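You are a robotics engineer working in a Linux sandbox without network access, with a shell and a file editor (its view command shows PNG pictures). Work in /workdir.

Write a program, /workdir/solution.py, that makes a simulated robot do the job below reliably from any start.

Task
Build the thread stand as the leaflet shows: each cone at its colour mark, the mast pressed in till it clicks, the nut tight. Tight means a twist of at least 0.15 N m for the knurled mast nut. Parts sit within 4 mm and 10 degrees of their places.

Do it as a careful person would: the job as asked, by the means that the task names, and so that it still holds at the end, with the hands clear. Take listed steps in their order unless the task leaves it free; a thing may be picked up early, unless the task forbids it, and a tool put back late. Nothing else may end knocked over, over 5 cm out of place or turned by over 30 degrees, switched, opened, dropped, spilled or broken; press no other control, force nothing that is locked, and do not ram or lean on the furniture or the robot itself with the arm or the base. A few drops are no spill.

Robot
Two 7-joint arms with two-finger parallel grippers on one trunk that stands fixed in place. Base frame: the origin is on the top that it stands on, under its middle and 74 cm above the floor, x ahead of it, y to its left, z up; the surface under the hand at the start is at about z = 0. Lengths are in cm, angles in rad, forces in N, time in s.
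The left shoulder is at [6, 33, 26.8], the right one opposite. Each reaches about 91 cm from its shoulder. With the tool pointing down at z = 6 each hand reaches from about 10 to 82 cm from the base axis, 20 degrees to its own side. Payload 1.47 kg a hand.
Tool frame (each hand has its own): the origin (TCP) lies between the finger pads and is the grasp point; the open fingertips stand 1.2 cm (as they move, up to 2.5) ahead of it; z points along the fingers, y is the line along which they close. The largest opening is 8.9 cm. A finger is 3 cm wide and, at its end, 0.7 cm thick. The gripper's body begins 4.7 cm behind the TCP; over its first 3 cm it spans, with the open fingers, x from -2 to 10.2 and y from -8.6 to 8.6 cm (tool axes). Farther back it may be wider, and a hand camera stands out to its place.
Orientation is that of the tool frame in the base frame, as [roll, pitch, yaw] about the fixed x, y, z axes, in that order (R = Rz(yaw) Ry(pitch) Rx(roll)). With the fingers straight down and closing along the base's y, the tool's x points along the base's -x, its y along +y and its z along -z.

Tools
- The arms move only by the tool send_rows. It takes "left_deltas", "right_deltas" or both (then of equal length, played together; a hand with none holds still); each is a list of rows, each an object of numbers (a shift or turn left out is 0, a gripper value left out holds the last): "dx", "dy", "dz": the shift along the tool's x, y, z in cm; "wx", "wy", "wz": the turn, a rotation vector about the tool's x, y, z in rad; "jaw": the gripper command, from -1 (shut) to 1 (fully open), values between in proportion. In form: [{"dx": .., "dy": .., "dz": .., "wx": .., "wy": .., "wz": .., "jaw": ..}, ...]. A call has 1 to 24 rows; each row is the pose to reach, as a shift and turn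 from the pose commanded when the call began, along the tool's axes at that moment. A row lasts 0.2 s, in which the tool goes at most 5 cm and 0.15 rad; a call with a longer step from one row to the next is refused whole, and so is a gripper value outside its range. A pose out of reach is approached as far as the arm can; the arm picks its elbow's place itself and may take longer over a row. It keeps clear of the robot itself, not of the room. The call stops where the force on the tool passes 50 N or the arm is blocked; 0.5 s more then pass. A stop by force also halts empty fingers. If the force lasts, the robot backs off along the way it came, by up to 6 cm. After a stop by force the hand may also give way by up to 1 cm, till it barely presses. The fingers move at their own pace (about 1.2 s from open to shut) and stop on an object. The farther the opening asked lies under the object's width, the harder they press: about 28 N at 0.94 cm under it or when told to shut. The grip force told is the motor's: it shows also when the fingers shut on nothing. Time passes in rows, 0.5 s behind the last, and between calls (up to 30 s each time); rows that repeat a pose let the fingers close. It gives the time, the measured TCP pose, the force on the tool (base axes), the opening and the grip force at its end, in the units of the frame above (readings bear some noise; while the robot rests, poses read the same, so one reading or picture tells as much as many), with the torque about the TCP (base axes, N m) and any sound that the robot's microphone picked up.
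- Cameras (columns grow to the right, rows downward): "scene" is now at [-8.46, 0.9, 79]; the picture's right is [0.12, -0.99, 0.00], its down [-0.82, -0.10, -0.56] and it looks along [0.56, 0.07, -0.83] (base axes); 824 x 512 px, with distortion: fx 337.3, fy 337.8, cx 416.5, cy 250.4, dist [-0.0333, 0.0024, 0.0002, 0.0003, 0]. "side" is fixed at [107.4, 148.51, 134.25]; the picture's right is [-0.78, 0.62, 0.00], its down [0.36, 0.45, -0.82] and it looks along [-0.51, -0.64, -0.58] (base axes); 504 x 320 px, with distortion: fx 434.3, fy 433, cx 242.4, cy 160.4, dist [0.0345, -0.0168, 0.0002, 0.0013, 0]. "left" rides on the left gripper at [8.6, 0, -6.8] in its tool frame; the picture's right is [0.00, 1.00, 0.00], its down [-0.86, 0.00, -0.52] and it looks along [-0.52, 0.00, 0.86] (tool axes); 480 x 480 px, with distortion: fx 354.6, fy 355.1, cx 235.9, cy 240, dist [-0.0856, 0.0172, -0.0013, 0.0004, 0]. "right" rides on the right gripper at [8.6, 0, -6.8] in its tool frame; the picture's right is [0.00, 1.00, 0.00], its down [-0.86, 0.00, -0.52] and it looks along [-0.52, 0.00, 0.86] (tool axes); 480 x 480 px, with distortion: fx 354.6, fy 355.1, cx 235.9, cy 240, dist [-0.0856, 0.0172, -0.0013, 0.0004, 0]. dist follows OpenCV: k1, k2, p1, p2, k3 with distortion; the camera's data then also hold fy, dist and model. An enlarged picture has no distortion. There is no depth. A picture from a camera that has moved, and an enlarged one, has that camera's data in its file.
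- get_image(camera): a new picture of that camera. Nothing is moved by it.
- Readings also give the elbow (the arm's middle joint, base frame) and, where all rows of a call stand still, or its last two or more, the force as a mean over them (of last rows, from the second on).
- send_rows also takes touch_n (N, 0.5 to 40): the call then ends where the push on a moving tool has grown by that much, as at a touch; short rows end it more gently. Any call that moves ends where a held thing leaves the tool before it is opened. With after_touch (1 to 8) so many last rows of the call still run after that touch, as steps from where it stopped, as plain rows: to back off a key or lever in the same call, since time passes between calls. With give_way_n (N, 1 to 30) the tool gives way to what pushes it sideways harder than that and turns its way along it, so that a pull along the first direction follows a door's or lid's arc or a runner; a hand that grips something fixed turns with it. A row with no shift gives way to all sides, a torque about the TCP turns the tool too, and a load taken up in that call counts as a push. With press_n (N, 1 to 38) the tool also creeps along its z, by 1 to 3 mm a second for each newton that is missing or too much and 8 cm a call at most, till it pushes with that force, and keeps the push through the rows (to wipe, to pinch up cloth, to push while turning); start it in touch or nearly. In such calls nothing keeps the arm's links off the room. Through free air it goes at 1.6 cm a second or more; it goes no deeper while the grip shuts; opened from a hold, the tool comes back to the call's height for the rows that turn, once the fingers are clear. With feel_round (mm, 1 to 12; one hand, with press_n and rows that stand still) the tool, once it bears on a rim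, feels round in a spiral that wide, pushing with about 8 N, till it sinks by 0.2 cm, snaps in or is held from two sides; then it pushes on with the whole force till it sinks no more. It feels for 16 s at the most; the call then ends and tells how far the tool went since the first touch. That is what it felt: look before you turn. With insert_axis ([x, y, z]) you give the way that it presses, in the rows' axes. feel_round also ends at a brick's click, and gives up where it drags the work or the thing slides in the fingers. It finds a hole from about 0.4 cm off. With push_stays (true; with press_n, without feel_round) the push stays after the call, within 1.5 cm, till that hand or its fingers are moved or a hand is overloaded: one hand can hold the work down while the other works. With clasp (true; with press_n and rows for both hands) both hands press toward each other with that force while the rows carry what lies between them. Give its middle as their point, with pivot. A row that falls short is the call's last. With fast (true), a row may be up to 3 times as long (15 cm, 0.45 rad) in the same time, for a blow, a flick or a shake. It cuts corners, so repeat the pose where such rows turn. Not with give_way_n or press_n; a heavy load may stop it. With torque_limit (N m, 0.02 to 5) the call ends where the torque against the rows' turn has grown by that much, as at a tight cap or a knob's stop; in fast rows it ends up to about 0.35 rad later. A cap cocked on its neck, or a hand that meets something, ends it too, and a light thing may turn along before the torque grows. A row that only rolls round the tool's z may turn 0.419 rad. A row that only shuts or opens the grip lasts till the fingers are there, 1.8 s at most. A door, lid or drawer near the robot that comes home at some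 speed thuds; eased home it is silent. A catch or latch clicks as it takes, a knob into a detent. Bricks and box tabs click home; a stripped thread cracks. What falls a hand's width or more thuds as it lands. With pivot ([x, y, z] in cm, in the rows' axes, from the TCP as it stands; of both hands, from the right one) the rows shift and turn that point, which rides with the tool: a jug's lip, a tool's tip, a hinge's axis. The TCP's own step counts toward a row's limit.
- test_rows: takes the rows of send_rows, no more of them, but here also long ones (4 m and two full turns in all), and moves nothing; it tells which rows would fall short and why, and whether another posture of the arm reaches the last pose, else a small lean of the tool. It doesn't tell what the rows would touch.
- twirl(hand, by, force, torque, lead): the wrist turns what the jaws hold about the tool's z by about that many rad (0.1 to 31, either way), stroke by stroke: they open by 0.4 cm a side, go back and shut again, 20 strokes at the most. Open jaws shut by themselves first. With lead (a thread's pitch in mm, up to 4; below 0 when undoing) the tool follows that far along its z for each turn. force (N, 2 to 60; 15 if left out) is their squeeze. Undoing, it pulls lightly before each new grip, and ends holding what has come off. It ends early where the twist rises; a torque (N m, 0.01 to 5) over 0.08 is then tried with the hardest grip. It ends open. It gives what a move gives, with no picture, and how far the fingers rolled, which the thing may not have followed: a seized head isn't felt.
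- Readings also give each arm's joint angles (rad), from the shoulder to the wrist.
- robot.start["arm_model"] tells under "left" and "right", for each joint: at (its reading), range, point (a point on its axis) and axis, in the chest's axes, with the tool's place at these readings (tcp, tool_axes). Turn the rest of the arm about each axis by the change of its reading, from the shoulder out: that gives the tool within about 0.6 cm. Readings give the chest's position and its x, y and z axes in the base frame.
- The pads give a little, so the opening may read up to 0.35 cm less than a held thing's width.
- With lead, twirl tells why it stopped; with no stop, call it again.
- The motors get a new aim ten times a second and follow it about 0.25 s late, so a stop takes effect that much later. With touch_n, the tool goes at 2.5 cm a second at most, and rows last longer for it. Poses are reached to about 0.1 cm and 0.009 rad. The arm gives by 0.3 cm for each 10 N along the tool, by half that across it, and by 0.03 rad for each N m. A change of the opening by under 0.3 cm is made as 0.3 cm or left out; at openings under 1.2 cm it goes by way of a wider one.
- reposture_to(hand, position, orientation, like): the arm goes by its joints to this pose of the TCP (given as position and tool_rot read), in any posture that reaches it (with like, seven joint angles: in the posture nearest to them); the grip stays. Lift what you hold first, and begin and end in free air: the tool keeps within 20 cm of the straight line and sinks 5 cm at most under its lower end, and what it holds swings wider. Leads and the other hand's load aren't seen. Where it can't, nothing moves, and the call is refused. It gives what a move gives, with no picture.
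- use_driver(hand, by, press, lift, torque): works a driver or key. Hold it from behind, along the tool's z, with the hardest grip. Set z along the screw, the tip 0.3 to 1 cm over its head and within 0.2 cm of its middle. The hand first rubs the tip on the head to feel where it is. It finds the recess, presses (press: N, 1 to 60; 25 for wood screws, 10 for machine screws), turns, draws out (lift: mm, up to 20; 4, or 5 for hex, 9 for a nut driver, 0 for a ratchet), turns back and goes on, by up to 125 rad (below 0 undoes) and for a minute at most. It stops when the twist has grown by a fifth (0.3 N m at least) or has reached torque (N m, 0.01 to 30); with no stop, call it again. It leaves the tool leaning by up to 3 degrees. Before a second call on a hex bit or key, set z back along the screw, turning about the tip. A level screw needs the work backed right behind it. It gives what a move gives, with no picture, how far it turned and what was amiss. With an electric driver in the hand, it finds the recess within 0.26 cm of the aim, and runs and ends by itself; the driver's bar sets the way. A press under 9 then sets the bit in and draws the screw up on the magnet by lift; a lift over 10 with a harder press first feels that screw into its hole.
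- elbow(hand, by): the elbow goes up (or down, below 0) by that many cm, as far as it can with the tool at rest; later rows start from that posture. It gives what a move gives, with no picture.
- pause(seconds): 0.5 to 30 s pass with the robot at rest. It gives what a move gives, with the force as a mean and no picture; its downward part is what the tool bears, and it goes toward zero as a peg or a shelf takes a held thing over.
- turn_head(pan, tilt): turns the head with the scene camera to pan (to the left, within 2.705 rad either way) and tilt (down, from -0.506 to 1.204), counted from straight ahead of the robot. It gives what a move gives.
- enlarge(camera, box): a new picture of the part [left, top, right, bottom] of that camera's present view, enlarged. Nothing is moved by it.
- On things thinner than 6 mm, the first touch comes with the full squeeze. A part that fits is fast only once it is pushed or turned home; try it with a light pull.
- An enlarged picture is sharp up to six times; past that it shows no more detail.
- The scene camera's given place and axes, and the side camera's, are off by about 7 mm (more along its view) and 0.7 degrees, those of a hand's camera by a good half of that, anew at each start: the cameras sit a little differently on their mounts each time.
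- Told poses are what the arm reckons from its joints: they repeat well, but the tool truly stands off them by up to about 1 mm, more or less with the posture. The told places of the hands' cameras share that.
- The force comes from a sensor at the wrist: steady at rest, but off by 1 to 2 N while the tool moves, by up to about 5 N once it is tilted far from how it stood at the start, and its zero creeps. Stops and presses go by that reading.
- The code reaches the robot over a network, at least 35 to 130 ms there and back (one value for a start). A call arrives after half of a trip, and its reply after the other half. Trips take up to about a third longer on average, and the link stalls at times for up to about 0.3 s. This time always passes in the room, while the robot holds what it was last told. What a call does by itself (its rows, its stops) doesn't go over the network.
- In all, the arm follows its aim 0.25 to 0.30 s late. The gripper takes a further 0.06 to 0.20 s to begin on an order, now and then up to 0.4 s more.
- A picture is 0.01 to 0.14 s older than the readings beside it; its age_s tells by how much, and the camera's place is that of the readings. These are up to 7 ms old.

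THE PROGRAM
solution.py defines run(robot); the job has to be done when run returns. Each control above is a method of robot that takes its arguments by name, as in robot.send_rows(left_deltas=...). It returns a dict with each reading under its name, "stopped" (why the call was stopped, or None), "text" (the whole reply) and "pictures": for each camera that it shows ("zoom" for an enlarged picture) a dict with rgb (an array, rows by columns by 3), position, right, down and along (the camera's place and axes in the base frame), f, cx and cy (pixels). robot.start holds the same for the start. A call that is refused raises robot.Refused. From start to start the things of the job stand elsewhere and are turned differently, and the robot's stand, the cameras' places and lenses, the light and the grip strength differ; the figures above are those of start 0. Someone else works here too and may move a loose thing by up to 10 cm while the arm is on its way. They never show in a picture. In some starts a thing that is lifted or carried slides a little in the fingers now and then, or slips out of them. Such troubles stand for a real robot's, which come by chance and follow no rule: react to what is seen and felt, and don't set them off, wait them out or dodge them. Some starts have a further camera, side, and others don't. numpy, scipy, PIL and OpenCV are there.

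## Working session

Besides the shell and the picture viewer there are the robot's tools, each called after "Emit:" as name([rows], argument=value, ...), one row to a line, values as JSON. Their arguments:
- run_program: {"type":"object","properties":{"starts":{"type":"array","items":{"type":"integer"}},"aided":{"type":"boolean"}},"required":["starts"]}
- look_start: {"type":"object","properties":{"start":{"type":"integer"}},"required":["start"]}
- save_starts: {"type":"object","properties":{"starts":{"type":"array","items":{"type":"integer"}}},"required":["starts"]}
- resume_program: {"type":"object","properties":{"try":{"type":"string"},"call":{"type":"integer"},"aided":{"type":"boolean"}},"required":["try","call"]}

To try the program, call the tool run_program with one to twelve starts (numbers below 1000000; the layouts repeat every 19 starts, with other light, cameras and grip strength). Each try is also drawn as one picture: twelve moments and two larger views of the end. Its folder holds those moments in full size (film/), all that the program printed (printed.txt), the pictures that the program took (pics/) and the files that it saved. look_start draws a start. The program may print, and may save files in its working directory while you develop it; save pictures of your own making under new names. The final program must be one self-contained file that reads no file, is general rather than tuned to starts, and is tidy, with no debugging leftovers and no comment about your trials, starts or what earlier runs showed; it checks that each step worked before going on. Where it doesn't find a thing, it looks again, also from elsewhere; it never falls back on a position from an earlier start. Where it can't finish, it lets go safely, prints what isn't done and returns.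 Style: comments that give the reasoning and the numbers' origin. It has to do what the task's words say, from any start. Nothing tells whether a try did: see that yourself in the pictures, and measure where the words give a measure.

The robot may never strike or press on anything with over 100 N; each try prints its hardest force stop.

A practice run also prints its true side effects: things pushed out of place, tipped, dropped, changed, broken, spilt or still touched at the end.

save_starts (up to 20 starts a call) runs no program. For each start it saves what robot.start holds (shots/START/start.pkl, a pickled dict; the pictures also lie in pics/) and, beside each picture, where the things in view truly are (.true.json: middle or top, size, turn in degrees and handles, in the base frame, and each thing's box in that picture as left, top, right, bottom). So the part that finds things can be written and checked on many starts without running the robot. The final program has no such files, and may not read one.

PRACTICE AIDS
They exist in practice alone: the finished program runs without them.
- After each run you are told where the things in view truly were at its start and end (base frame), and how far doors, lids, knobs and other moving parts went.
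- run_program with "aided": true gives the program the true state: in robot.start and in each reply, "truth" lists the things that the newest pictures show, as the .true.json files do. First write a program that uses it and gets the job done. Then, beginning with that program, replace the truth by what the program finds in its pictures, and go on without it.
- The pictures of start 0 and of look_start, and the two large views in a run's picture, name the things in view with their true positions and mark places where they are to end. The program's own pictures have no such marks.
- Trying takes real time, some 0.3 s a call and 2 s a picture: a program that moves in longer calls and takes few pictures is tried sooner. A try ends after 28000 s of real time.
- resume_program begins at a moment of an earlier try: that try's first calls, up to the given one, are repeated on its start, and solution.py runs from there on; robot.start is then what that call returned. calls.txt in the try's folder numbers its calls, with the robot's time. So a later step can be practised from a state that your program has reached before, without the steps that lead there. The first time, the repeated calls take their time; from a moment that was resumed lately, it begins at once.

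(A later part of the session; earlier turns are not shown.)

```bash
cd /workdir; cat dev/build.py
```

```text
import glob,sys,pickle,re
# usage: build.py [--from RUN NAME] [dev/experiment.py ...]  -> solution.py ; no args = final build
args=sys.argv[1:]; state=None
def tape(run):
    f=open(glob.glob(f'/workdir/runs/{int(run):03d}_*/tape.pkl')[0],'rb')
    while True:
        try: yield pickle.load(f)
        except EOFError: return
if args[:1]==['--from']:
    state=[e[2] for e in tape(args[1]) if e[:2]==('state',args[2])][-1]; print('resume at call',state['calls'],'time',state['time']); args=args[3:]
text=''.join(open(f).read() for f in sorted(glob.glob('/workdir/src/*.py')))
if args: text+=f"\n\nSTATE={state!r}\n"+"".join("\n\n"+open(f).read() for f in ["/workdir/dev/x_dev.py"]+[a for a in args if a!="dev"])
else: text=re.sub(r'.*#DEV\n','',text)
open('/workdir/solution.py','w').write(text)
compile(text,'solution.py','exec')
print(text.count('\n'),'lines')
```

```bash
cd /workdir; sed -n 295,325p src/e_hand.py; cat dev/t_117.py; cat dev/t_plan3.py
```

```text
                cost += 3 * np.exp(-(angle_between(turn[:, 2], view.eye[:3, 2]) / 0.45) ** 2)
                cost += 2 * np.exp(-(angle_between(turn[:, 0], view.eye[:3, 0]) / 0.9) ** 2)
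            if np.isfinite(cost) and self.clearance(chain).min() > FREE_AIR:
                options.append((cost + 2 * (lean - 0.4) ** 2, chain[0]))
        for _, joints in sorted(options, key=lambda option: option[0])[:4]:
            try:
                return self.travel(joints)
            except Trouble as trouble:
                print(trouble)
        raise Trouble(f"the {self.name} camera can't be brought to look there")

    def park(self):
        """Out to its own side, clear of the other arm and the scene camera's view."""
        place = np.array([26, 60 * np.sign(self.model.shoulder[1]), 36])
        if np.linalg.norm(self.tool[:3, 3] - place) > 1:
            plans = [self.posture([pose(place, spin(2, a) @ DOWN)]) for a in np.arange(8) * TAU / 8]
            self.travel(min(plans, key=lambda plan: plan[0])[1][0])


class Rig:
    """The robot, its newest readings, and the things known to be around it."""

    def __init__(self, robot):
        self.robot, self.last = robot, robot.start
        self.hands = [Hand(self, name) for name in ("left", "right")]
        self.scene_mount = np.zeros(6)
        self.things = []
        self.traces = []         # where things were last known that have gone since
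        self.sounds = ""
        self.at_rest = True
        self.first_view = self.view("scene", robot.start["pictures"]["scene"], self.scene_mount)
exec(open('/workdir/dev/core.py').read())
import sys
for st in map(int,sys.argv[1:]):
    robot=FakeRobot(st); rig=Rig(robot); L,R=rig.hands
    leaf=find_leaflet(rig.first_view); rig.things=[leaf]
    for h in rig.hands: h.limit_shoulder()
    print(st,'leaflet',apply(leaf.pose,leaf.shape.hull)[[0,-1]],L.tool[:3,3],L.joints,L.model.limits[0])
    old=robot.reposture_to
    def rp(hand,position,orientation,like):
        h=L if hand=='left' else R; Q=np.linspace(h.joints,like,12); c=h.clearance(Q,h.end_balls())
        print(' ',hand,np.array(like),np.array(position)); print('    min',c.min(1),c.argmin(1))
        return old(hand,position,orientation,like)
    robot.reposture_to=rp
    L.park(); R.park()
import sys
exec(open('/workdir/dev/replay.py').read().split("if __name__")[0])
for run in sys.argv[1:]:
    T=list(tape(f'/workdir/runs/{run}/tape.pkl')); log=open(f'/workdir/runs/{run}/log.txt').read()
    for name in ['1f1','5f1','12f1','14f1','17f1','18f1','19f1']:
        job=job_at(T,name); rig=job.rig; seats=job.seats(); t0=time.time()
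        loose=[t for t in rig.things if t.kind in PARTS and t not in job.stand]; parts=[t for t in loose if t.kind==job.step.kind]
        p=plan_next(rig,parts,seats,loose); s=best_seat(p.hand,p.seats,p.grasp); m=p.hand.model
        q=p.hand.posture([s.tool,between(s.tool,s.hover,.5),s.hover])[1][1]
        hid=behind(np.vstack([m.links(q)[1][0],carried(m.tool(q),ROUGH_GRIPPER[[0,1,6,7]])]),specks(s.part)[:,:3]+(s.hover-s.tool)[:3,3]/2,rig.first_view.eye[:3,3]).mean()
        old=log.split('== checkpoint '+name)[1].split('plan ')[1].split('\n')[0]
        print(run[4:],name,p.pick.part.kind,p.hand.name,'%.1f'%p.cost,'direct' if p.seats is seats else 'detour',untwist(p.grasp.tool),'z',s.tool[:3,2],'hid %.2f'%hid,'%.0fs'%(time.time()-t0),'| old',old.split(']',1)[1],flush=True)
```

```bash
cd /workdir; sed -i 's/place = np.array(\[26, 60 \* np.sign/place = np.array([30, 68 * np.sign/' src/e_hand.py; export OMP_NUM_THREADS=1; (timeout 200 python3 dev/t_117.py 117 0 10 > tmp/o1.txt 2>&1 &) ; timeout 300 python3 dev/t_plan3.py 030_start124; cat tmp/o1.txt; python3 dev/build.py; diff tmp/final_v1.py solution.py
```

```text
start124 1f1 pin left 0.8 direct [0.7  0.   9.19 0.   3.14 0.  ] z [-0. -0. -1.] hid 0.00 2s | old  left cost 0.8 direct [0.7  0.   9.19 0.   3.14 0.  ]
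start124 5f1 saucer left 2.2 direct [0.   0.   2.43 0.   3.14 0.  ] z [-0. -0. -1.] hid 0.00 2s | old  left cost 2.2 direct [0.   0.   2.43 0.   3.14 0.  ]
start124 12f1 holder right 0.8 direct [0.   0.   3.35 0.   3.14 0.  ] z [-0. -0. -1.] hid 0.11 1s | old  right cost 0.8 direct [0.   0.   3.35 0.   3.14 0.  ]
start124 14f1 yellow left 0.5 direct [0.   0.   6.21 0.   3.14 0.  ] z [-0. -0. -1.] hid 0.09 0s | old  left cost 0.5 direct [0.   0.   6.21 0.   3.14 0.  ]
start124 17f1 mast left 2.2 direct [ 0.    1.38 13.88  1.76 -1.76  0.73] z [-0.13  0.7  -0.71] hid 0.00 1s | old  left cost 2.2 direct [ 0.    1.38 13.88  1.76 -1.76  0.73]
start124 18f1 guide left 1.2 direct [0.   0.   2.   0.   3.14 0.  ] z [-0. -0. -1.] hid 0.31 0s | old  left cost 1.2 direct [0.   0.   2.   0.   3.14 0.  ]
start124 19f1 nut left 2.9 direct [-1.64  0.    2.36  0.    1.83  0.  ] z [ 0.62 -0.74 -0.26] hid 0.00 3s | old  left cost 2.9 direct [-1.64  0.    2.36  0.    1.83  0.  ]
117 leaflet [[ 28.71 -19.33   0.4 ]
 [ 13.24  22.63  25.82]] [23.38 31.44 29.62] [ 1.04 -1.31 -0.43  2.58 -0.43  1.82 -2.33] [-0.25  3.05]
  left [ 0.65 -0.79 -0.67  2.05 -0.32  1.78 -2.31] [32.77 43.87 38.31]
    min [2.85 2.89 2.97 2.56 2.26 2.22 2.14 2.05 2.06 2.17 2.43 2.86] [3 3 3 7 7 7 6 6 6 6 6 6]
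  left [ 0.23 -0.38 -0.98  1.84 -0.31  1.52 -2.27] [30. 68. 36.]
    min [ 2.86  3.22  3.67  4.2   4.8   5.45  6.64 13.55 13.71 13.86 14.02  4.5 ] [ 6  6  6  6  6  6  8 62 62 62 62  1]
  right [-0.07 -0.07  0.01  1.81 -0.01  1.41 -2.42] [ 51.66 -36.14  33.79]
    min [15.15 15.13 15.1  15.07  7.92  7.54  7.19  6.1   5.58  5.1   4.65  4.24] [62 62 62 62  2  2  2  1  1  1  1  1]
  right [-0.9  -0.18 -0.06  1.86 -0.01  1.47 -2.53] [ 30. -68.  36.]
    min [4.24 3.87 3.57 3.33 3.16 3.07 3.07 3.14 3.29 3.52 3.81 4.16] [1 1 1 1 1 1 1 1 1 1 1 1]
0 leaflet [[ 26.51 -18.36   0.4 ]
 [ 14.25  24.64  25.82]] [35.56 47.86 33.66] [ 0.03 -0.55 -0.37  2.2  -0.19  1.47  2.88] [-0.3   3.05]
  left [ 0.13 -0.33 -0.92  1.85 -0.26  1.5   2.4 ] [30. 68. 36.]
    min [3.6  3.66 3.73 3.8  3.86 3.93 4.   4.07 4.13 4.2  4.27 4.34] [1 1 1 1 1 1 1 1 1 1 1 1]
  right [-0.11  0.05  0.02  1.74 -0.02  1.35 -2.45] [ 55.04 -38.01  31.31]
    min [7.48 7.21 6.96 6.73 6.54 6.37 6.09 5.67 5.29 4.95 4.66 4.43] [2 2 2 2 2 2 1 1 1 1 1 1]
  right [-0.9  -0.18 -0.06  1.85 -0.01  1.47 -2.53] [ 30. -68.  36.]
    min [ 4.43  4.27  4.17  4.14  4.18  4.29  4.47  4.7   4.98  6.97 14.55 14.49] [ 1  1  1  1  1  1  1  1  1  2 62 62]
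10 leaflet [[ 29.44 -19.5    0.4 ]
 [ 10.91  21.2   25.82]] [24.78 30.31 26.71] [ 0.94 -1.24 -0.45  2.66 -0.43  1.68 -2.4 ] [-0.07  3.05]
  left [ 0.98 -1.18 -0.4   2.5  -0.37  1.77 -2.4 ] [24.79 30.33 31.74]
    min [2.29 2.38 2.46 2.54 2.63 2.71 2.8  2.88 2.96 3.05 3.11 3.14] [7 7 7 7 7 7 7 7 7 7 3 3]
  left [ 0.39 -0.48 -1.05  1.83 -0.41  1.56 -2.18] [30. 68. 36.]
    min [3.14 2.75 2.6  2.31 2.2  2.31 2.73 3.43 4.34 4.97 4.57 4.18] [3 7 6 6 6 6 6 6 6 1 1 1]
  right [-0.47  0.01  0.33  1.78  0.02  1.34 -2.5 ] [ 53.92 -39.4   31.59]
    min [7.15 6.71 6.3  5.92 5.58 5.07 4.46 3.9  3.4  2.97 2.65 2.43] [2 2 2 2 2 1 1 1 1 1 1 1]
  right [-1.48 -0.2   0.45  1.85  0.09  1.47 -2.62] [ 30. -68.  36.]
    min [ 2.43  2.33  2.37  2.52  2.8   3.18  3.64  6.08 14.66 14.6  14.53 14.46] [ 1  1  1  1  1  1  1  2 62 62 62 62]
2314 lines
708a709,714
> # The shop's furniture comes up to the table's rear edge, where an elbow that
> # swings back would meet it: a round gift stand on the left and a counter with
> # a ledge. Both were measured in pictures of the turned head.
> FURNITURE = [Thing("gift stand", pose((-36.7, 45.7, 0)), Shape(tubes=[Tube(0, 42, 23, 23, 0)])),
>              Thing("counter", pose((-42, 0, 0)), Shape(boxes=[Box((60, 80, 22), (0, -12, 11)),
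>                                                               Box((60, 16, 32), (0, 20, 16))]))]
775c781
<         things = list(self.rig.things)
---
>         things = self.rig.things + FURNITURE
999c1005
<         place = np.array([26, 60 * np.sign(self.model.shoulder[1]), 36])
---
>         place = np.array([30, 68 * np.sign(self.model.shoulder[1]), 36])
1049c1055,1057
<             gripper = gripper_balls(hand.opening) + [0, 0, 0, 0.12]
---
>             # The fingers' corners stand out of their balls by 0.12 cm, the body's by 0.5.
>             gripper = gripper_balls(hand.opening)
>             gripper[:, 3] += np.where(gripper[:, 2] > -5, 0.12, 0.5)
1425c1433,1434
<     that lies, one of them puts its y level."""
---
>     that lies, one of them puts its y level. Either end of a lying pin may
>     become its top."""
1429c1438,1441
<     return np.array([pose(turn=spin(2, level + angle)) for angle in np.arange(24) * TAU / 24])
---
>     turns = np.array([pose(turn=spin(2, level + angle)) for angle in np.arange(24) * TAU / 24])
>     if thing.kind == "pin" and abs(thing.axis[2]) < 0.7:
>         return np.vstack([turns, turns @ pose(2 * thing.shape.middle, DOWN)])
>     return turns
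1841c1853
<     and 20 degrees; None if that fits no better, by a margin, than where it was."""
---
>     and 20 degrees; None unless that beats its old place by the margin."""
1844,1845c1856,1870
<     def in_sight(guess):
<         return sum(len(view.edges(guess, others)) for view in views) + 1
---
>     def fitted(guess):
>         return refine(guess, views, [0.3, 0.03, 0.3, 0, 0.06, 0], others, (0.2, 0.12, 0.08, 0.05), pads[:3, :3])
> 
>     def scores(guess):
>         # Each bit of an edge counts by its length in the picture and by how far
>         # it beats chance, so that hiding or foreshortening some gains nothing.
>         for view in views:
>             edges = view.edges(guess, others)
>             rays = unit(edges[:, :3] - undo(guess.pose, view.eye[:3, 3]))
>             lengths, spread = np.linalg.norm(np.cross(rays, edges[:, 3:]), axis=1), 0.03 * view.scale(guess.middle)
>             agreed = view.agreement(*view.outline(guess.pose, edges), spread) if len(edges) else 0
>             yield ((agreed - 0.2) * lengths).sum(), lengths.sum()
> 
>     unmoved = fitted(load)
>     before, seen = np.transpose(list(scores(unmoved)))
1848,1849c1873,1876
<         # Each edge point counts by how far it beats chance, so that hiding some
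<         # gains nothing. Among equals the least slide is taken.
---
>         # The true pose is the better one in both pictures, so a loss in one of
>         # them weighs threefold. Among equals the least slide is taken.
>         gains = np.array([score for score, _ in scores(guess)]) - before
>         gain = np.minimum(gains, 3 * gains).sum() / (seen.sum() + 1)
1851d1877
<         gain = (support(guess, views, others)[0] - 0.2) * in_sight(guess) / in_sight(load)
1858,1859c1884
<     fits = [refine(guess, views, [0.3, 0.03, 0.3, 0, 0.06, 0], others, (0.2, 0.12, 0.08, 0.05), pads[:3, :3])
<             for guess in [load] + sorted(guesses, key=merit)[-6:]]
---
>     fits = [unmoved] + [fitted(guess) for guess in sorted(guesses, key=merit)[-6:]]
1861c1886
<     return best.pose if merit(best) > merit(load) + margin else None
---
>     return best.pose if merit(best) >= merit(unmoved) + margin else None
1864c1889
< def gauge(hand, base, target, entry, again):
---
> def gauge(hand, base, target, entry, again, wary):
1869,1870c1894,1896
<     point where the part goes in or on; again tells that the part has just been
<     measured. Gives the base's pose and that point."""
---
>     point where the part goes in or on. again tells that the part has just been
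>     measured higher up, and wary that it may have slid since. Gives the base's
>     pose and that point."""
1896,1899c1922,1926
<     # So wide a search gains up to 0.06 by mere chance, which shouldn't undo a measurement.
<     if (slid := find_slide(hand, views, others[0], 0.08 * again)) is not None:
<         load.pose = slid
<     elif again:
---
>     if again:
>         # Right over the hole its rim can pass for the part's foot, so a slide
>         # that is seen here is only a reason to measure from higher up again.
>         if wary and find_slide(hand, views, others[0], 0.08) is not None:
>             raise Trouble(f"the {load.name} may have slid in the fingers")
1900a1928,1929
>     else:
>         load.pose = find_slide(hand, views, others[0], 0)
2124c2153
<             place, entry = gauge(hand, base, self.stand[step.on], entry, again)
---
>             place, entry = gauge(hand, base, self.stand[step.on], entry, again, not self.setbacks)
```

```bash
cd /workdir; cat dev/replay.py; awk 'length>120' solution.py; grep -n "note(\|DEV\|start [0-9]\|run [0-9]" solution.py; sed -n 1845,1960p solution.py
```

```text
# usage: replay.py RUN CKPT.. : runs the action after each checkpoint on the taped replies, with the current src
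import sys
exec(open('/workdir/dev/core.py').read())
_crop=crop
os.makedirs('/workdir/runs/999_replay',exist_ok=True); os.chdir('/workdir/runs/999_replay')
STATE=None; exec(open('/workdir/dev/x_dev.py').read())
class End(BaseException): pass
def unpacked(r):
    r=dict(r); r['pictures']={c:dict(p,rgb=cv2.imdecode(np.frombuffer(p['rgb'],np.uint8),1)) for c,p in r['pictures'].items()}; return r
class Replay:
    class Refused(Exception): pass
    def __init__(s,T,i):
        s.T,s.i=T,i+1; s.start=dict(next(e[2] for e in T[i::-1] if e[0]!='state' and not isinstance(e[2],str) and 'time_s' in e[2]),pictures={})
        if i<=1: s.start=unpacked(T[0][2])
    def put(s,*a): pass
    def __getattr__(s,name):
        def call(**k):
            j=s.i; pic=name in('enlarge','get_image')
            while j<len(s.T) and s.T[j][0]!='state':
                e=s.T[j]; ispic=e[0] in('enlarge','get_image')
                if not isinstance(e[2],str) and (e[0]==name or pic and ispic) and (not pic or e[1]['camera']==k['camera']):
                    # skip moves that the tape has beyond this one, up to the picture
                    s.i=j+1; r=unpacked(e[2])
                    if pic: p=list(r['pictures'].values())[0]; r['pictures']={'zoom':p,k['camera']:p}
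                    return r
                if ispic and not pic: return dict(unpacked(next(e[2] for e in s.T[s.i-1::-1] if e[0]!='state' and not isinstance(e[2],str) and 'time_s' in e[2])),stopped=None)
                j+=1
            raise End
        return call
def job_at(T,name):
    i=[n for n,e in enumerate(T) if e[:2]==('state',name)][-1]; robot=Replay(T,i)
    job=Job(robot) if i<=1 else restored(robot,T[i][2]); return job
if __name__=='__main__':
    T=list(tape(int(sys.argv[1]) if sys.argv[1].isdigit() else '/workdir/runs/'+sys.argv[1]+'/tape.pkl')); LOGF=sys.stdout
    for name in sys.argv[2:]:
        job=job_at(T,name); print('==',name)
        try: job.next_action()()
        except End: print('(end of tape)')
        except Trouble as t: print('TROUBLE',t)
            for rise in (0, -0.3, 0.3, 0.6, 0.9)]
    # Seen from above, a rise looks much like a shift aside, so the nearer fit is favoured.
    best = max(fits, key=lambda fit: support(fit, views, others)[0] - abs(fit.middle - part.middle) @ [0.4, 0.4, 0.2])
    return (best.middle - part.middle)[2] if support(best, views, others)[0] > SEEN else None


def find_slide(hand, views, others, margin):
    """Where the load has got to, if it has slid over the pads by up to 1.5 cm
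    and 20 degrees; None unless that beats its old place by the margin."""
    load, pads, guesses = hand.load, hand.tool @ pose(1.2 * UP), []

    def fitted(guess):
        return refine(guess, views, [0.3, 0.03, 0.3, 0, 0.06, 0], others, (0.2, 0.12, 0.08, 0.05), pads[:3, :3])

    def scores(guess):
        # Each bit of an edge counts by its length in the picture and by how far
        # it beats chance, so that hiding or foreshortening some gains nothing.
        for view in views:
            edges = view.edges(guess, others)
            rays = unit(edges[:, :3] - undo(guess.pose, view.eye[:3, 3]))
            lengths, spread = np.linalg.norm(np.cross(rays, edges[:, 3:]), axis=1), 0.03 * view.scale(guess.middle)
            agreed = view.agreement(*view.outline(guess.pose, edges), spread) if len(edges) else 0
            yield ((agreed - 0.2) * lengths).sum(), lengths.sum()

    unmoved = fitted(load)
    before, seen = np.transpose(list(scores(unmoved)))

    def merit(guess):
        # The true pose is the better one in both pictures, so a loss in one of
        # them weighs threefold. Among equals the least slide is taken.
        gains = np.array([score for score, _ in scores(guess)]) - before
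        gain = np.minimum(gains, 3 * gains).sum() / (seen.sum() + 1)
        way = untwist(inverse(pads) @ guess.pose @ inverse(load.pose) @ pads)
        return gain - 0.05 * np.linalg.norm(way[:3]) - 0.25 * abs(way[4])

    for angle in np.arange(-9, 10) * 0.04:
        turned = about(pads, (0, 0, 0, 0, angle, 0)) @ load.pose
        shift = best_shift([(view, load.at(turned), others) for view in views], 1.5, pads[:3, [0, 2]].T)[0]
        guesses.append(load.at(shifted(turned, shift)))
    fits = [unmoved] + [fitted(guess) for guess in sorted(guesses, key=merit)[-6:]]
    best = max(fits, key=merit)
    return best.pose if merit(best) >= merit(unmoved) + margin else None


def gauge(hand, base, target, entry, again, wary):
    """Measure how the held part sits in the fingers, and where the base is and
    the pin or mast (target) that the part goes on. The hand's camera and the
    scene camera see them from two sides at once, so the errors of the arm and
    of the cameras' places drop out of the distance between them. entry is the
    point where the part goes in or on. again tells that the part has just been
    measured higher up, and wary that it may have slid since. Gives the base's
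    pose and that point."""
    rig, load = hand.rig, hand.load
    things = [load, base] + [target] * (target is not base)
    points = np.vstack([corners(entry, 2.5)] + [apply(t.pose, t.shape.hull) for t in things if t is not base])
    views = [hand.look(points), rig.look("scene", rig.scene_mount, points)]
    others = [hiders(thing, rig.things + [load]) for thing in things]
    pads, eyes = hand.tool @ pose(1.2 * UP), [view.eye for view in views]

    # The unknowns: the load's shift and turn (0 to 5), the stand's (6 to 11),
    # the target's play in its hole (12, 13) and the scene camera's shift.
    sigma = np.r_[0.15, 0.08, 0.15, 0.02, 0.04, 0.01, 0.3, 0.3, 0.08, 0, 0, 0.01, 0.04, 0.04, 0.3, 0.3, 0.3]

    def moves(x):
        whole = about(base.pose, x[6:12])
        return about(pads, x[:6]), whole, shifted(whole, np.r_[x[12:14], 0] * (target is not base))

    def place(x, k):
        camera, i = divmod(k, len(things))
        return shifted(eyes[camera], -camera * x[14:]), moves(x)[i] @ things[i].pose

    x = np.zeros(17)
    x[6:9] = best_shift([(views[0], base, others[1])], 0.6)[0] @ base.pose[:3, :3]
    x[14:] = best_shift([(views[1], thing.at(move @ thing.pose), hidden)
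                         for thing, move, hidden in zip(things, moves(x), others)], 0.5, eyes[1][:3, :2].T)[0]
    told = views[1].told
    views[1].told = shifted(told, -x[14:])
    if again:
        # Right over the hole its rim can pass for the part's foot, so a slide
        # that is seen here is only a reason to measure from higher up again.
        if wary and find_slide(hand, views, others[0], 0.08) is not None:
            raise Trouble(f"the {load.name} may have slid in the fingers")
        sigma[:6] /= 4
    else:
        load.pose = find_slide(hand, views, others[0], 0)
    x = fit_edges([(view, thing, hidden) for view in views for thing, hidden in zip(things, others)], place, sigma,
                  (0.25, 0.15, 0.1, 0.06, 0.05), x)
    views[1].told = shifted(told, -x[14:])
    found = [thing.at(move @ thing.pose) for thing, move in zip(things, moves(x))]
    for thing, hidden in zip(found, others):
        if support(thing, views, hidden)[0] < SEEN:
            raise Trouble(f"the {thing.name} is not where it should be seen")
    hand.held.pose = inverse(hand.tool) @ found[0].pose
    return found[1].pose, apply(moves(x)[2], entry)


# ---------------------------------------------------------------------------
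# The job.
# ---------------------------------------------------------------------------

# A step brings a part's foot to (x, ROW_Y, seat) in the base's frame. On its
# way down the foot meets the hole or the pin at the height entry, and can't
# catch any more below rim. on is the number of the stand's piece that takes it.
Step = namedtuple("Step", "kind x seat entry rim on")
PIN_FOOT = MAST_FOOT = 0.8           # the depth of the holes, as felt
PIN_TOP, MAST_TOP = PIN_FOOT + 9, MAST_FOOT + 18.75
GUIDE_FOOT, NUT_FOOT = MAST_FOOT + 16.5, MAST_FOOT + 17.5
THREAD = 0.6           # the nut rests this far above its tight place: six turns of an M6 thread
PITCH_MM = 1.0
TWIST = 0.2            # N m; a third over what counts as tight
TOLERANCE = 0.4        # the task's
# Where the load's foot is held for gauging: (above the entry, aside). A saucer
# and the guide would hide what they go on, and a pin or the mast is measured
# again right over its hole.
GAUGING = {"pin": ((10, 0), (1.2, 0)), "mast": ((9, 0), (1.2, 0)), "saucer": ((4.5, 0),), "guide": ((2.5, 2.5),)}
TRIES = 10             # for any one step
```

```bash
cd /workdir; sed -n 1960,2314p solution.py
```

```text
TRIES = 10             # for any one step


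def leaflet_steps(marks):
    steps = [Step("pin", x, PIN_FOOT, BASE_TOP, BASE_TOP, 0) for x in STATIONS]
    for kinds, seat in ((["saucer"] * 4, BASE_TOP), (["holder"] * 4, BASE_TOP + 0.27), (marks, BASE_TOP + 0.27)):
        steps += [Step(kind, x, seat, PIN_TOP, PIN_TOP, 1 + i) for i, (kind, x) in enumerate(zip(kinds, STATIONS))]
    mast = len(steps) + 1
    return steps + [Step("mast", 0, MAST_FOOT, SOCKET_TOP, SOCKET_TOP, 0),
                    Step("guide", 0, GUIDE_FOOT, MAST_TOP, NUT_FOOT, mast),
                    Step("nut", 0, NUT_FOOT + THREAD, MAST_TOP, MAST_TOP, mast)]


def grip(hand, grasp, stop):
    """Come down on a part and shut the fingers on it. Gives the stop as it was
    made, or None if the part isn't there."""
    rig, part = hand.rig, stop.part
    flat = [thing for thing in rig.things if thing.kind in BEARERS]
    solid = [thing for thing in rig.things if thing.kind not in BEARERS and thing is not part]
    # The jaws open wider where there is room for it.
    openings = [grasp.width + play for play in (2.0, 1.4) if room(stop.tool, grasp.width + play, solid) > 0.6
                and room(stop.tool, grasp.width + play, flat, 0, [0]) > 0.12] + [grasp.width + LEAST_PLAY]
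    hand.other.park()
    hand.set_opening(openings[0])
    hand.travel(stop.joints)
    seen = spot(hand, part)
    if seen is None:
        return None
    part.pose = seen
    stop = best_stop(hand, part, grasp, steady=True)
    if stop is None:
        raise Trouble(f"the fingers have no room round the {part.name}")
    hand.move(stop.hover)
    hand.approach(stop.tool)
    # 1 cm under the part's width the fingers press with their whole force.
    hand.set_opening(max(grasp.width - 1.0, 0))
    if abs(hand.opening - grasp.width) > 0.4:
        hand.set_opening(openings[0])
        return None
    return stop


def release(hand):
    """Open the fingers, not by much since they may be among things, and go up."""
    hand.held = None
    hand.set_opening(hand.opening + LEAST_PLAY + 0.2)
    hand.withdraw()


def carry_over(hand, *choices):
    """Bring the load over a seat that its grasp suits, or give None. Each choice
    is a list of seats; the first easy one is taken, else the least hard."""
    grasp, best = Grasp(0, inverse(hand.held.pose), hand.held_width), None
    for seats in choices:
        best = best_seat(hand, seats, grasp, best.cost if best else np.inf) or best
        if best and best.cost < EASY:
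            break
    if best:
        hand.other.park()
        hand.travel(best.joints)
    return best


def set_down(hand, *choices):
    """Lay the load on the table in one of these ways, if its grasp suits any."""
    stop = carry_over(hand, *choices)
    if stop is not None:
        if not hand.move(shifted(stop.tool, 0.6 * UP), 0.4, touch_n=4):
            hand.move(shifted(stop.tool, -0.2 * UP), 0.08, touch_n=2.5)
        hand.rig.things.append(settled(stop.part, hand.rig.things))
        if 0.3 < stop.part.axis[2] < 0.9:       # it is meant to fall over, and has to be sought then
            hand.rig.forget(hand.rig.things[-1])
        release(hand)
    return stop is not None


def put_aside(hand):
    """Set the load down at a free spot, where a pin held from above has to
    stand, or else back where it was taken from."""
    load, things = hand.load, hand.rig.things
    upright = [rest for spot in free_spots(load, things) for rest in resting_seats(load, spot, True)]
    if not set_down(hand, *resting_places(load, things), *upright * (load.kind == "pin"), [(0, hand.taken)]):
        raise Trouble(f"there is no place to set the {load.name} down")


def aim_load(hand, place):
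    """The tool pose that brings the load to a pose, or to the nearest like one."""
    load = hand.load
    if load.shape.boxes:
        turn = max((place @ alike(load))[:, :3, :3], key=lambda turn: turn[:, 0] @ load.pose[:3, 0])
    else:
        turn = least_turn(load.axis, place[:3, 2]) @ load.pose[:3, :3]
    return pose(place[:3, 3], turn) @ inverse(hand.held.pose)


def lower(hand, entry, step, end):
    """Lower the load, which hangs just over the entry, till its foot is at the
    height end in the base's frame: slowly past the rim and at the seat, faster
    in between. Where the rim holds it up, a firmer push lets the chamfer lead
    it in; failing that, the hand feels round for the hole."""
    def foot():
        return hand.load.pose[2, 3] - entry[2] + step.entry

    for force in (3, 7):
        for height, pace in ((step.rim - 0.65, 0.1), (end + 0.6, 0.3), (end - 0.3, 0.08)):
            # The force reading errs by 2 N more in the faster stretch.
            if foot() > height + 0.1 and hand.rise(height - foot(), pace, touch_n=force + 2 * (pace > 0.1)):
                break
        if foot() < min(end + 0.5, step.rim - 0.3):
            return
    hand.send([np.zeros(6)] * 4, press_n=6, feel_round=4, insert_axis=(-hand.tool[2, :3]).tolist())
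    if foot() > step.rim - 0.3:
        raise Trouble(f"the {hand.held.name} doesn't find its way in")


class Job:
    def __init__(self, robot):
        self.rig = Rig(robot)
        self.steps = leaflet_steps(CONE_COLOURS)       # till the marks are read
        self.stand = []          # the base, then the parts fitted so far
        self.clicked = self.tight = self.troubled = False
        self.setbacks = 0        # of the load that is held now

    @property
    def step(self):
        return self.steps[min(len(self.stand), len(self.steps)) - 1]

    def placed(self, step):
        return Thing(step.kind, self.stand[0].pose @ pose((step.x, ROW_Y, step.seat)))

    def move_stand(self, place):
        move = shifted(place, -place[2, 3] * UP) @ inverse(self.stand[0].pose)
        for thing in self.stand:
            thing.pose = move @ thing.pose

    def seats(self):
        """The next part's place. The palm may meet the pin's top before a saucer
        or holder is down, so these may be let go to slide the last bit."""
        seat = self.placed(self.step)
        short = ((0.15, 0.4), (0.3, 0.8), (0.6, 1.3)) * (seat.kind in ("saucer", "holder"))
        return [(0, seat)] + [(cost, seat.at(shifted(seat.pose, by * UP))) for cost, by in short]

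    def look_about(self):
        base, marks = survey(self.rig)
        self.stand, self.steps = [base], leaflet_steps(marks)
        if missing(self.rig):
            raise Trouble("not every part has been found yet")

    def fetch(self):
        """Take up the next part, in a grasp that suits its seat."""
        rig, seats = self.rig, self.seats()
        for _ in range(4):
            loose = [thing for thing in rig.things if thing.kind in PARTS and thing not in self.stand]
            parts = [thing for thing in loose if thing.kind == self.step.kind]
            if not parts:
                raise Trouble(f"no loose {seats[0][1].name} is known")
            # One that has fallen on the base would be in the others' way.
            fallen = [part for part in parts if self.stand[0].distance(specks(part)[:, :3]).min() < 0.5]
            plan = plan_next(rig, fallen or parts, seats, loose)
            if plan is None:
                # They may have been misjudged, so they are to be sought anew.
                for part in fallen or parts:
                    rig.forget(part)
                raise Trouble(f"no grasp brings the {parts[0].name} to its place")
            hand, part = plan.hand, plan.pick.part
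            stop = grip(hand, plan.grasp, plan.pick)
            if stop is None:
                rig.forget(part)
                raise Trouble(f"the {part.name} is no longer where it was")
            # The fingers centre the part between them.
            hand.held = part.at(shifted(inverse(plan.grasp.tool), undo(hand.tool, stop.tool[:3, 3]) * [1, 0, 1]))
            hand.held_width, hand.taken, self.setbacks = hand.opening, part, 0
            rig.things.remove(part)
            hand.withdraw()
            if plan.seats is seats:
                return hand
            if not set_down(hand, plan.seats):
                put_aside(hand)
        raise Trouble(f"the {seats[0][1].name} can't be got hold of as it has to be")

    def fit_part(self):
        """Fetch the next part, measure it against its place, put it on, and
        see that it has stayed there."""
        step, rig = self.step, self.rig
        hand = next((hand for hand in rig.hands if hand.held), None) or self.fetch()
        stop = carry_over(hand, self.seats()) if hand.held.kind == step.kind and self.setbacks < 3 else None
        if stop is None:
            put_aside(hand)
            raise Trouble("the part had to be set down for a new grasp")
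        base = self.stand[0]
        for again, (above, aside) in enumerate(GAUGING.get(step.kind, ((2.7, 0),))):
            entry = apply(base.pose, (step.x, ROW_Y, step.entry))
            hand.approach(aim_load(hand, pose(entry + above * UP + aside * hand.tool[:3, 1], base.pose[:3, :3])), 1.0)
            place, entry = gauge(hand, base, self.stand[step.on], entry, again, not self.setbacks)
            self.move_stand(place)
        if aside:
            hand.approach(aim_load(hand, pose(entry + 2 * UP, base.pose[:3, :3])))
        hand.approach(aim_load(hand, pose(entry + 0.35 * UP, base.pose[:3, :3])), 0.3)
        # The arm lands on whole millimetres, so only whole ones can be made good.
        miss = (entry - hand.load.pose[:3, 3]) * [1, 1, 0]
        if abs(miss).max() > 0.06:
            hand.move(shifted(hand.aim, miss.round(1)))
        rig.sounds = ""
        lower(hand, entry, step, stop.part.pose[2, 3])
        release(hand)
        seat = self.placed(step)
        rig.traces.append(seat.middle)
        view = glance(hand, seat)
        if view is None or not self.admit([view]):
            raise Trouble(f"the {seat.name} isn't seen at its place")

    def admit(self, views):
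        """Count the next part as fitted if the pictures show it at its place.
        One that hangs above it is a loose part, to be put on anew."""
        rig, part = self.rig, self.placed(self.step)
        above = height_above(part, views, rig.things)
        if above is None:
            return False
        rig.traces = []
        rig.things.append(part)
        # A nut may be anywhere on its thread.
        if -TOLERANCE - THREAD * (part.kind == "nut") < above < TOLERANCE:
            self.stand.append(part)
            return True
        part.pose = shifted(part.pose, above * UP)
        return False

    def grip_from_above(self, height, widths):
        """Grip the newest part of the stand with an upright hand, its TCP at
        that height of the part. widths are the part's, along its y and its x."""
        rig, part = self.rig, self.stand[-1]
        loose = rig.replace(part, part.at(part.pose))
        try:
            options = [(stop, hand, grasp) for hand in rig.hands for quarter, width in enumerate(widths)
                       for grasp in [Grasp(0, pose(height * UP, spin(2, quarter * np.pi / 2) @ DOWN), width)]
                       if (stop := best_stop(hand, loose, grasp))]
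            if not options:
                raise Trouble(f"no hand gets at the {part.name} from above")
            stop, hand, grasp = min(options, key=lambda option: option[0].cost)
            stop = grip(hand, grasp, stop)
        finally:
            rig.replace(loose, part)
        if stop is None:
            rig.forget(self.stand.pop())
            raise Trouble(f"the {part.name} is no longer where it was put")
        return hand

    def press_mast(self):
        """Press the mast home. It would slide through the fingers, so they hold
        it where the palm comes to bear on its stud."""
        rig, hand = self.rig, self.grip_from_above(14.3, (1.0, 1.8))
        rig.call("pause", seconds=0.6)
        idle, pushed = hand.reading("wrist_force"), np.zeros(6)
        for _ in range(45):
            force = hand.reading("wrist_force") - idle
            # A catch takes 35 N at most, and the robot stops at 50.
            if force[2] > 42 or "snap" in rig.sounds or "click" in rig.sounds:
                break
            # A step adds 1.5 N. The arm bends aside as it pushes, which would
            # drag the base, so the hand yields to that: 0.015 cm is one newton.
            step = np.r_[np.r_[0.012 * force[:2], -0.12] @ hand.aim[:3, :3], 0, 0, 0]
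            pushed += step
            if hand.send([step])["stopped"]:
                break
        hand.send([-0.85 * pushed * (i + 1) / 10 for i in range(10)])
        # Where no click was heard, a light pull tells whether the catch has taken.
        self.clicked = "snap" in rig.sounds or "click" in rig.sounds or hand.rise(1.5, 0.06, touch_n=8)
        release(hand)
        if not self.clicked:
            raise Trouble("the mast didn't click")

    def tighten_nut(self):
        """Start the nut on its thread under a light push, run it down, and turn
        it till the wrist feels the twist."""
        rig, nut, width = self.rig, self.stand[-1], 2 * SHAPES["nut"].tubes[0].r0
        hand = self.grip_from_above(2.7, (width,))
        # A quarter turn starts it; a wrist that lacks the room goes back first.
        lack = 1.8 - (hand.model.limits[6, 1] - hand.joints[6] * hand.model.signs[6])
        if lack > 0:
            hand.set_opening(width + LEAST_PLAY)
            hand.move(hand.aim @ pose(turn=spin(2, -lack)))
            hand.set_opening(width - 1.0)
        hand.send([np.r_[0, 0, 0, 0, 0, 0.2 * (i + 1)] for i in range(8)], press_n=4, torque_limit=TWIST)
        rolled, stiff = 0.0, False
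        for _ in range(6):
            reply = rig.call("twirl", hand=hand.name, by=12.0, force=15, torque=TWIST, lead=PITCH_MM)
            rolled, stiff = rolled + reply["fingers rolled"], "rose to the torque" in reply["text"]
            if stiff or reply["stopped"]:
                break
        hand.aim = hand.tool
        hand.withdraw()
        home = nut.at(self.stand[0].pose @ pose((0, ROW_Y, NUT_FOOT)))
        points = corners(home.middle, 3)
        views = [hand.look(points), rig.look("scene", rig.scene_mount, points)]
        above = height_above(home, views, [thing for thing in rig.things if thing is not nut])
        self.tight = stiff and above is not None and above < THREAD / 2
        if not self.tight:
            raise Trouble("the nut isn't down and tight yet")

    def recover(self):
        """After a trouble: get the hands clear, and see how things lie now."""
        rig = self.rig
        for hand in rig.hands:
            hand.withdraw()
        if not self.stand:
            return
        self.setbacks += 1
        wide = overview(rig)
        self.move_stand(follow_stand(self.stand, wide))
        # A part that slipped out over its place may have dropped right into it.
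        seat = self.placed(self.step)
        if seat.kind in missing(rig) and any(np.linalg.norm((trace - seat.middle)[:2]) < 4 for trace in rig.traces):
            self.admit(look_around(rig, seat.middle))
        restock(rig, self.stand, wide, self.step.kind)

    def next_action(self):
        if self.troubled:
            return self.recover
        if not self.stand:
            return self.look_about
        if self.stand[-1].kind == "mast" and not self.clicked:
            return self.press_mast
        if len(self.stand) <= len(self.steps):
            return self.fit_part
        return None if self.tight else self.tighten_nut

    def build(self):
        """Work through the leaflet, with a few tries for each of its steps."""
        tries = Counter()
        while (action := self.next_action()) and tries[action, len(self.stand)] < TRIES:
            tries[action, len(self.stand)] += 1
            try:
                action()
                self.troubled = False
            except (Trouble, ValueError, cv2.error) as trouble:       # the last two from a fit with nothing to go by
                print(f"Trouble: {trouble}.")
                self.troubled = True

    def finish(self):
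        """Let go of what is still held, clear the hands away, and tell the outcome."""
        for hand in self.rig.hands:
            for action in (hand.withdraw, lambda: hand.held and put_aside(hand), hand.park):
                try:
                    action()
                except Trouble as trouble:
                    print(f"Trouble: {trouble}.")
        left = [Thing(step.kind, pose()).name for step in self.steps[max(len(self.stand) - 1, 0):]]
        left += ["the mast's click"] * (not self.clicked) + ["tightening the nut"] * (not self.tight)
        print("Not done: " + ", ".join(left) + "." if left else "The thread stand is built.")


def run(robot):
    job = Job(robot)
    job.build()
    job.finish()
```

```bash
cd /workdir; export OMP_NUM_THREADS=1; (timeout 250 python3 dev/replay.py 030_start124 2f1 17f1 > tmp/o1.txt 2>&1 &) ; timeout 250 python3 dev/replay.py 030_start124 5f1 19f1 2>&1 | tail -30; sleep 15; tail -30 tmp/o1.txt; cp solution.py tmp/final_v2.py
```

```text
== 5f1
plan saucer [48.47 -8.25  1.8 ] left cost 2.2 direct [0.   0.   2.43 0.   3.14 0.  ]
   aim reset [39.  80.2  0.4] [ 0.59 -2.   -3.59]
   aim reset [ 42.4  205.61  59.43] [  0.7   0.5 436. ]
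spot saucer [48.6  -8.12  1.8 ] [0.12 0.13 0.  ] sup 0.90 1.00 [n1]
grip 5.19 for 5.2 off [ 0.14  0.12 -0.17]
   aim reset [38.6 80.5  0.5] [ 0.59 -2.   -3.59]
  slide -0.02 -0.00 [ 0.27  0.07  0.07  0.   -0.31  0.  ] far -9.00
gauge saucer load [ 0.24  0.17  0.02  0.2  -0.27 -0.  ] base [ 0.69 -0.73 -0.08] -0.18 play [0.32 0.14] scene [ 0.26 -0.35 -0.29] sup [0.74 0.96 0.97 0.19 0.8  0.72 0.74 0.84 0.97 0.21 0.7  0.74] [n2]
   miss mm [ 0.27 -0.22] [ 0.27 -0.22]
   lowered to 3.11 for 3.37 [-0.2  0.2  0.1]
height saucer [-0.01 -0.04  0.04] sup 0.93 0.83 [n3]
== 19f1
plan nut [41.47 31.38  1.28] left cost 2.9 direct [-1.64  0.    2.36  0.    1.83  0.  ]
   aim reset [-29.2   83.93   0.5 ] [-1.59  0.   -4.19]
   aim reset [ -22.69 -104.14   -7.86] [ 124.49   85.99 -712.31]
spot nut [41.55 31.4   1.28] [ 0.08  0.02 -0.  ] sup 0.57 1.00 [n4]
grip 2.52 for 2.56 off [ 0.16 -0.09  0.2 ]
   aim reset [-29.27  84.     0.5 ] [-2.59  0.01 -4.19]
  slide -0.12 0.07 [ 0.76  0.13 -1.2   0.   -3.56  0.  ] far -9.00
gauge nut load [ 0.45  0.23 -0.8   0.31 -0.83 -0.27] base [ 0.52  0.56 -1.04] 0.17 play [ 0.09 -0.24] scene [-0.89 -0.19  2.57] sup [0.75 0.81 0.   0.   0.43 0.18 0.65 0.43 0.97 0.24 0.42 0.13] [n5]
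   miss mm [-0.18  0.03] [-0.18  0.03]
   lowered to 18.88 for 18.90 [ 0.2  0.2 -0.1]
height nut [0.03 0.02 0.08] sup 0.77 1.00 [n6]
== 2f1
plan pin [ 36.31 -20.78   5.7 ] left cost 0.4 direct [0.   0.   8.39 0.   3.14 0.  ]
   aim reset [39.2 80.4 -0.1] [ 0.59 -2.   -1.59]
   aim reset [-314.15  307.49    4.53] [  4.73  -7.37 630.08]
spot pin [ 36.44 -20.71   5.7 ] [0.13 0.07 0.  ] sup 0.57 0.84 [n1]
grip 0.99 for 1.0 off [0.13 0.2  0.44]
   aim reset [39.  80.4  0. ] [ 0.59 -2.   -3.59]
  slide -0.04 -0.00 [ 0.1   0.09  0.03  0.    0.15 -0.  ] far -0.23
gauge pin load [ 0.24  0.08 -0.08  0.01  0.14 -0.  ] base [ 0.55 -0.1   0.24] -0.03 play [0. 0.] scene [ 0.2  -0.54 -0.4 ] sup [0.73 0.62 0.97 0.45 0.44 0.64 0.97 0.49] [n2]
  slide -0.00 -0.00 [-0.1  -0.01  0.1   0.    0.1  -0.  ] far -0.06
gauge pin load [-0.2  -0.02 -0.1  -0.04  0.13  0.  ] base [-0.5   0.04 -0.11] 0.08 play [0. 0.] scene [-0.93 -0.84  0.93] sup [0.63 0.59 0.97 0.22 0.75 0.63 0.97 0.58] [n3]
   miss mm [-0.25 -0.02] [-0.25 -0.02]
   lowered to 0.81 for 0.79 [0.2 0.3 0.9]
height pin [-0.05 -0.02 -0.02] sup 0.77 0.82 [n4]
== 17f1
plan mast [54.59 45.26  2.9 ] left cost 2.2 direct [ 0.    1.38 13.88  1.76 -1.76  0.73]
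   aim reset [-28.99  84.     0.4 ] [-1.59  0.   -4.19]
   aim reset [ 136.51 -171.39 -234.15] [-497.67   23.94 -534.66]
spot mast [54.77 45.49  2.9 ] [0.18 0.22 0.  ] sup 0.90 0.42 [n5]
grip 1.81 for 1.8 off [-0.08 -0.01 -0.49]
   aim reset [-28.92  83.93   0.4 ] [-1.59  0.   -4.19]
  slide -0.42 -0.01 [-0.77  0.03  1.5  -0.    0.37 -0.  ] far -0.54
gauge mast load [-0.93 -0.01  1.94 -0.12  0.57  0.16] base [-0.21  0.5   0.18] 0.01 play [0. 0.] scene [-1.26 -0.1   0.76] sup [0.6  1.   0.   0.   0.73 0.88 0.96 0.27] [n6]
  slide -0.05 -0.00 [ 0.05  0.05 -0.01 -0.    0.09  0.  ] far -0.59
gauge mast load [ 0.03  0.07 -0.2   0.13  0.05  0.05] base [-0.65 -0.51  0.29] 0.02 play [0. 0.] scene [-1.85 -0.69  0.76] sup [0.69 1.   0.   0.   0.74 0.76 0.97 0.26] [n7]
   aim reset [-4.61 -0.09  4.04] [-0.51 -1.39  0.92]
TROUBLE the left hand was stopped: stopped in row 9 (left hand): the force on the tool changed by as much as was asked; the commanded pose now lies on the row's line, as far along as the tool got
```

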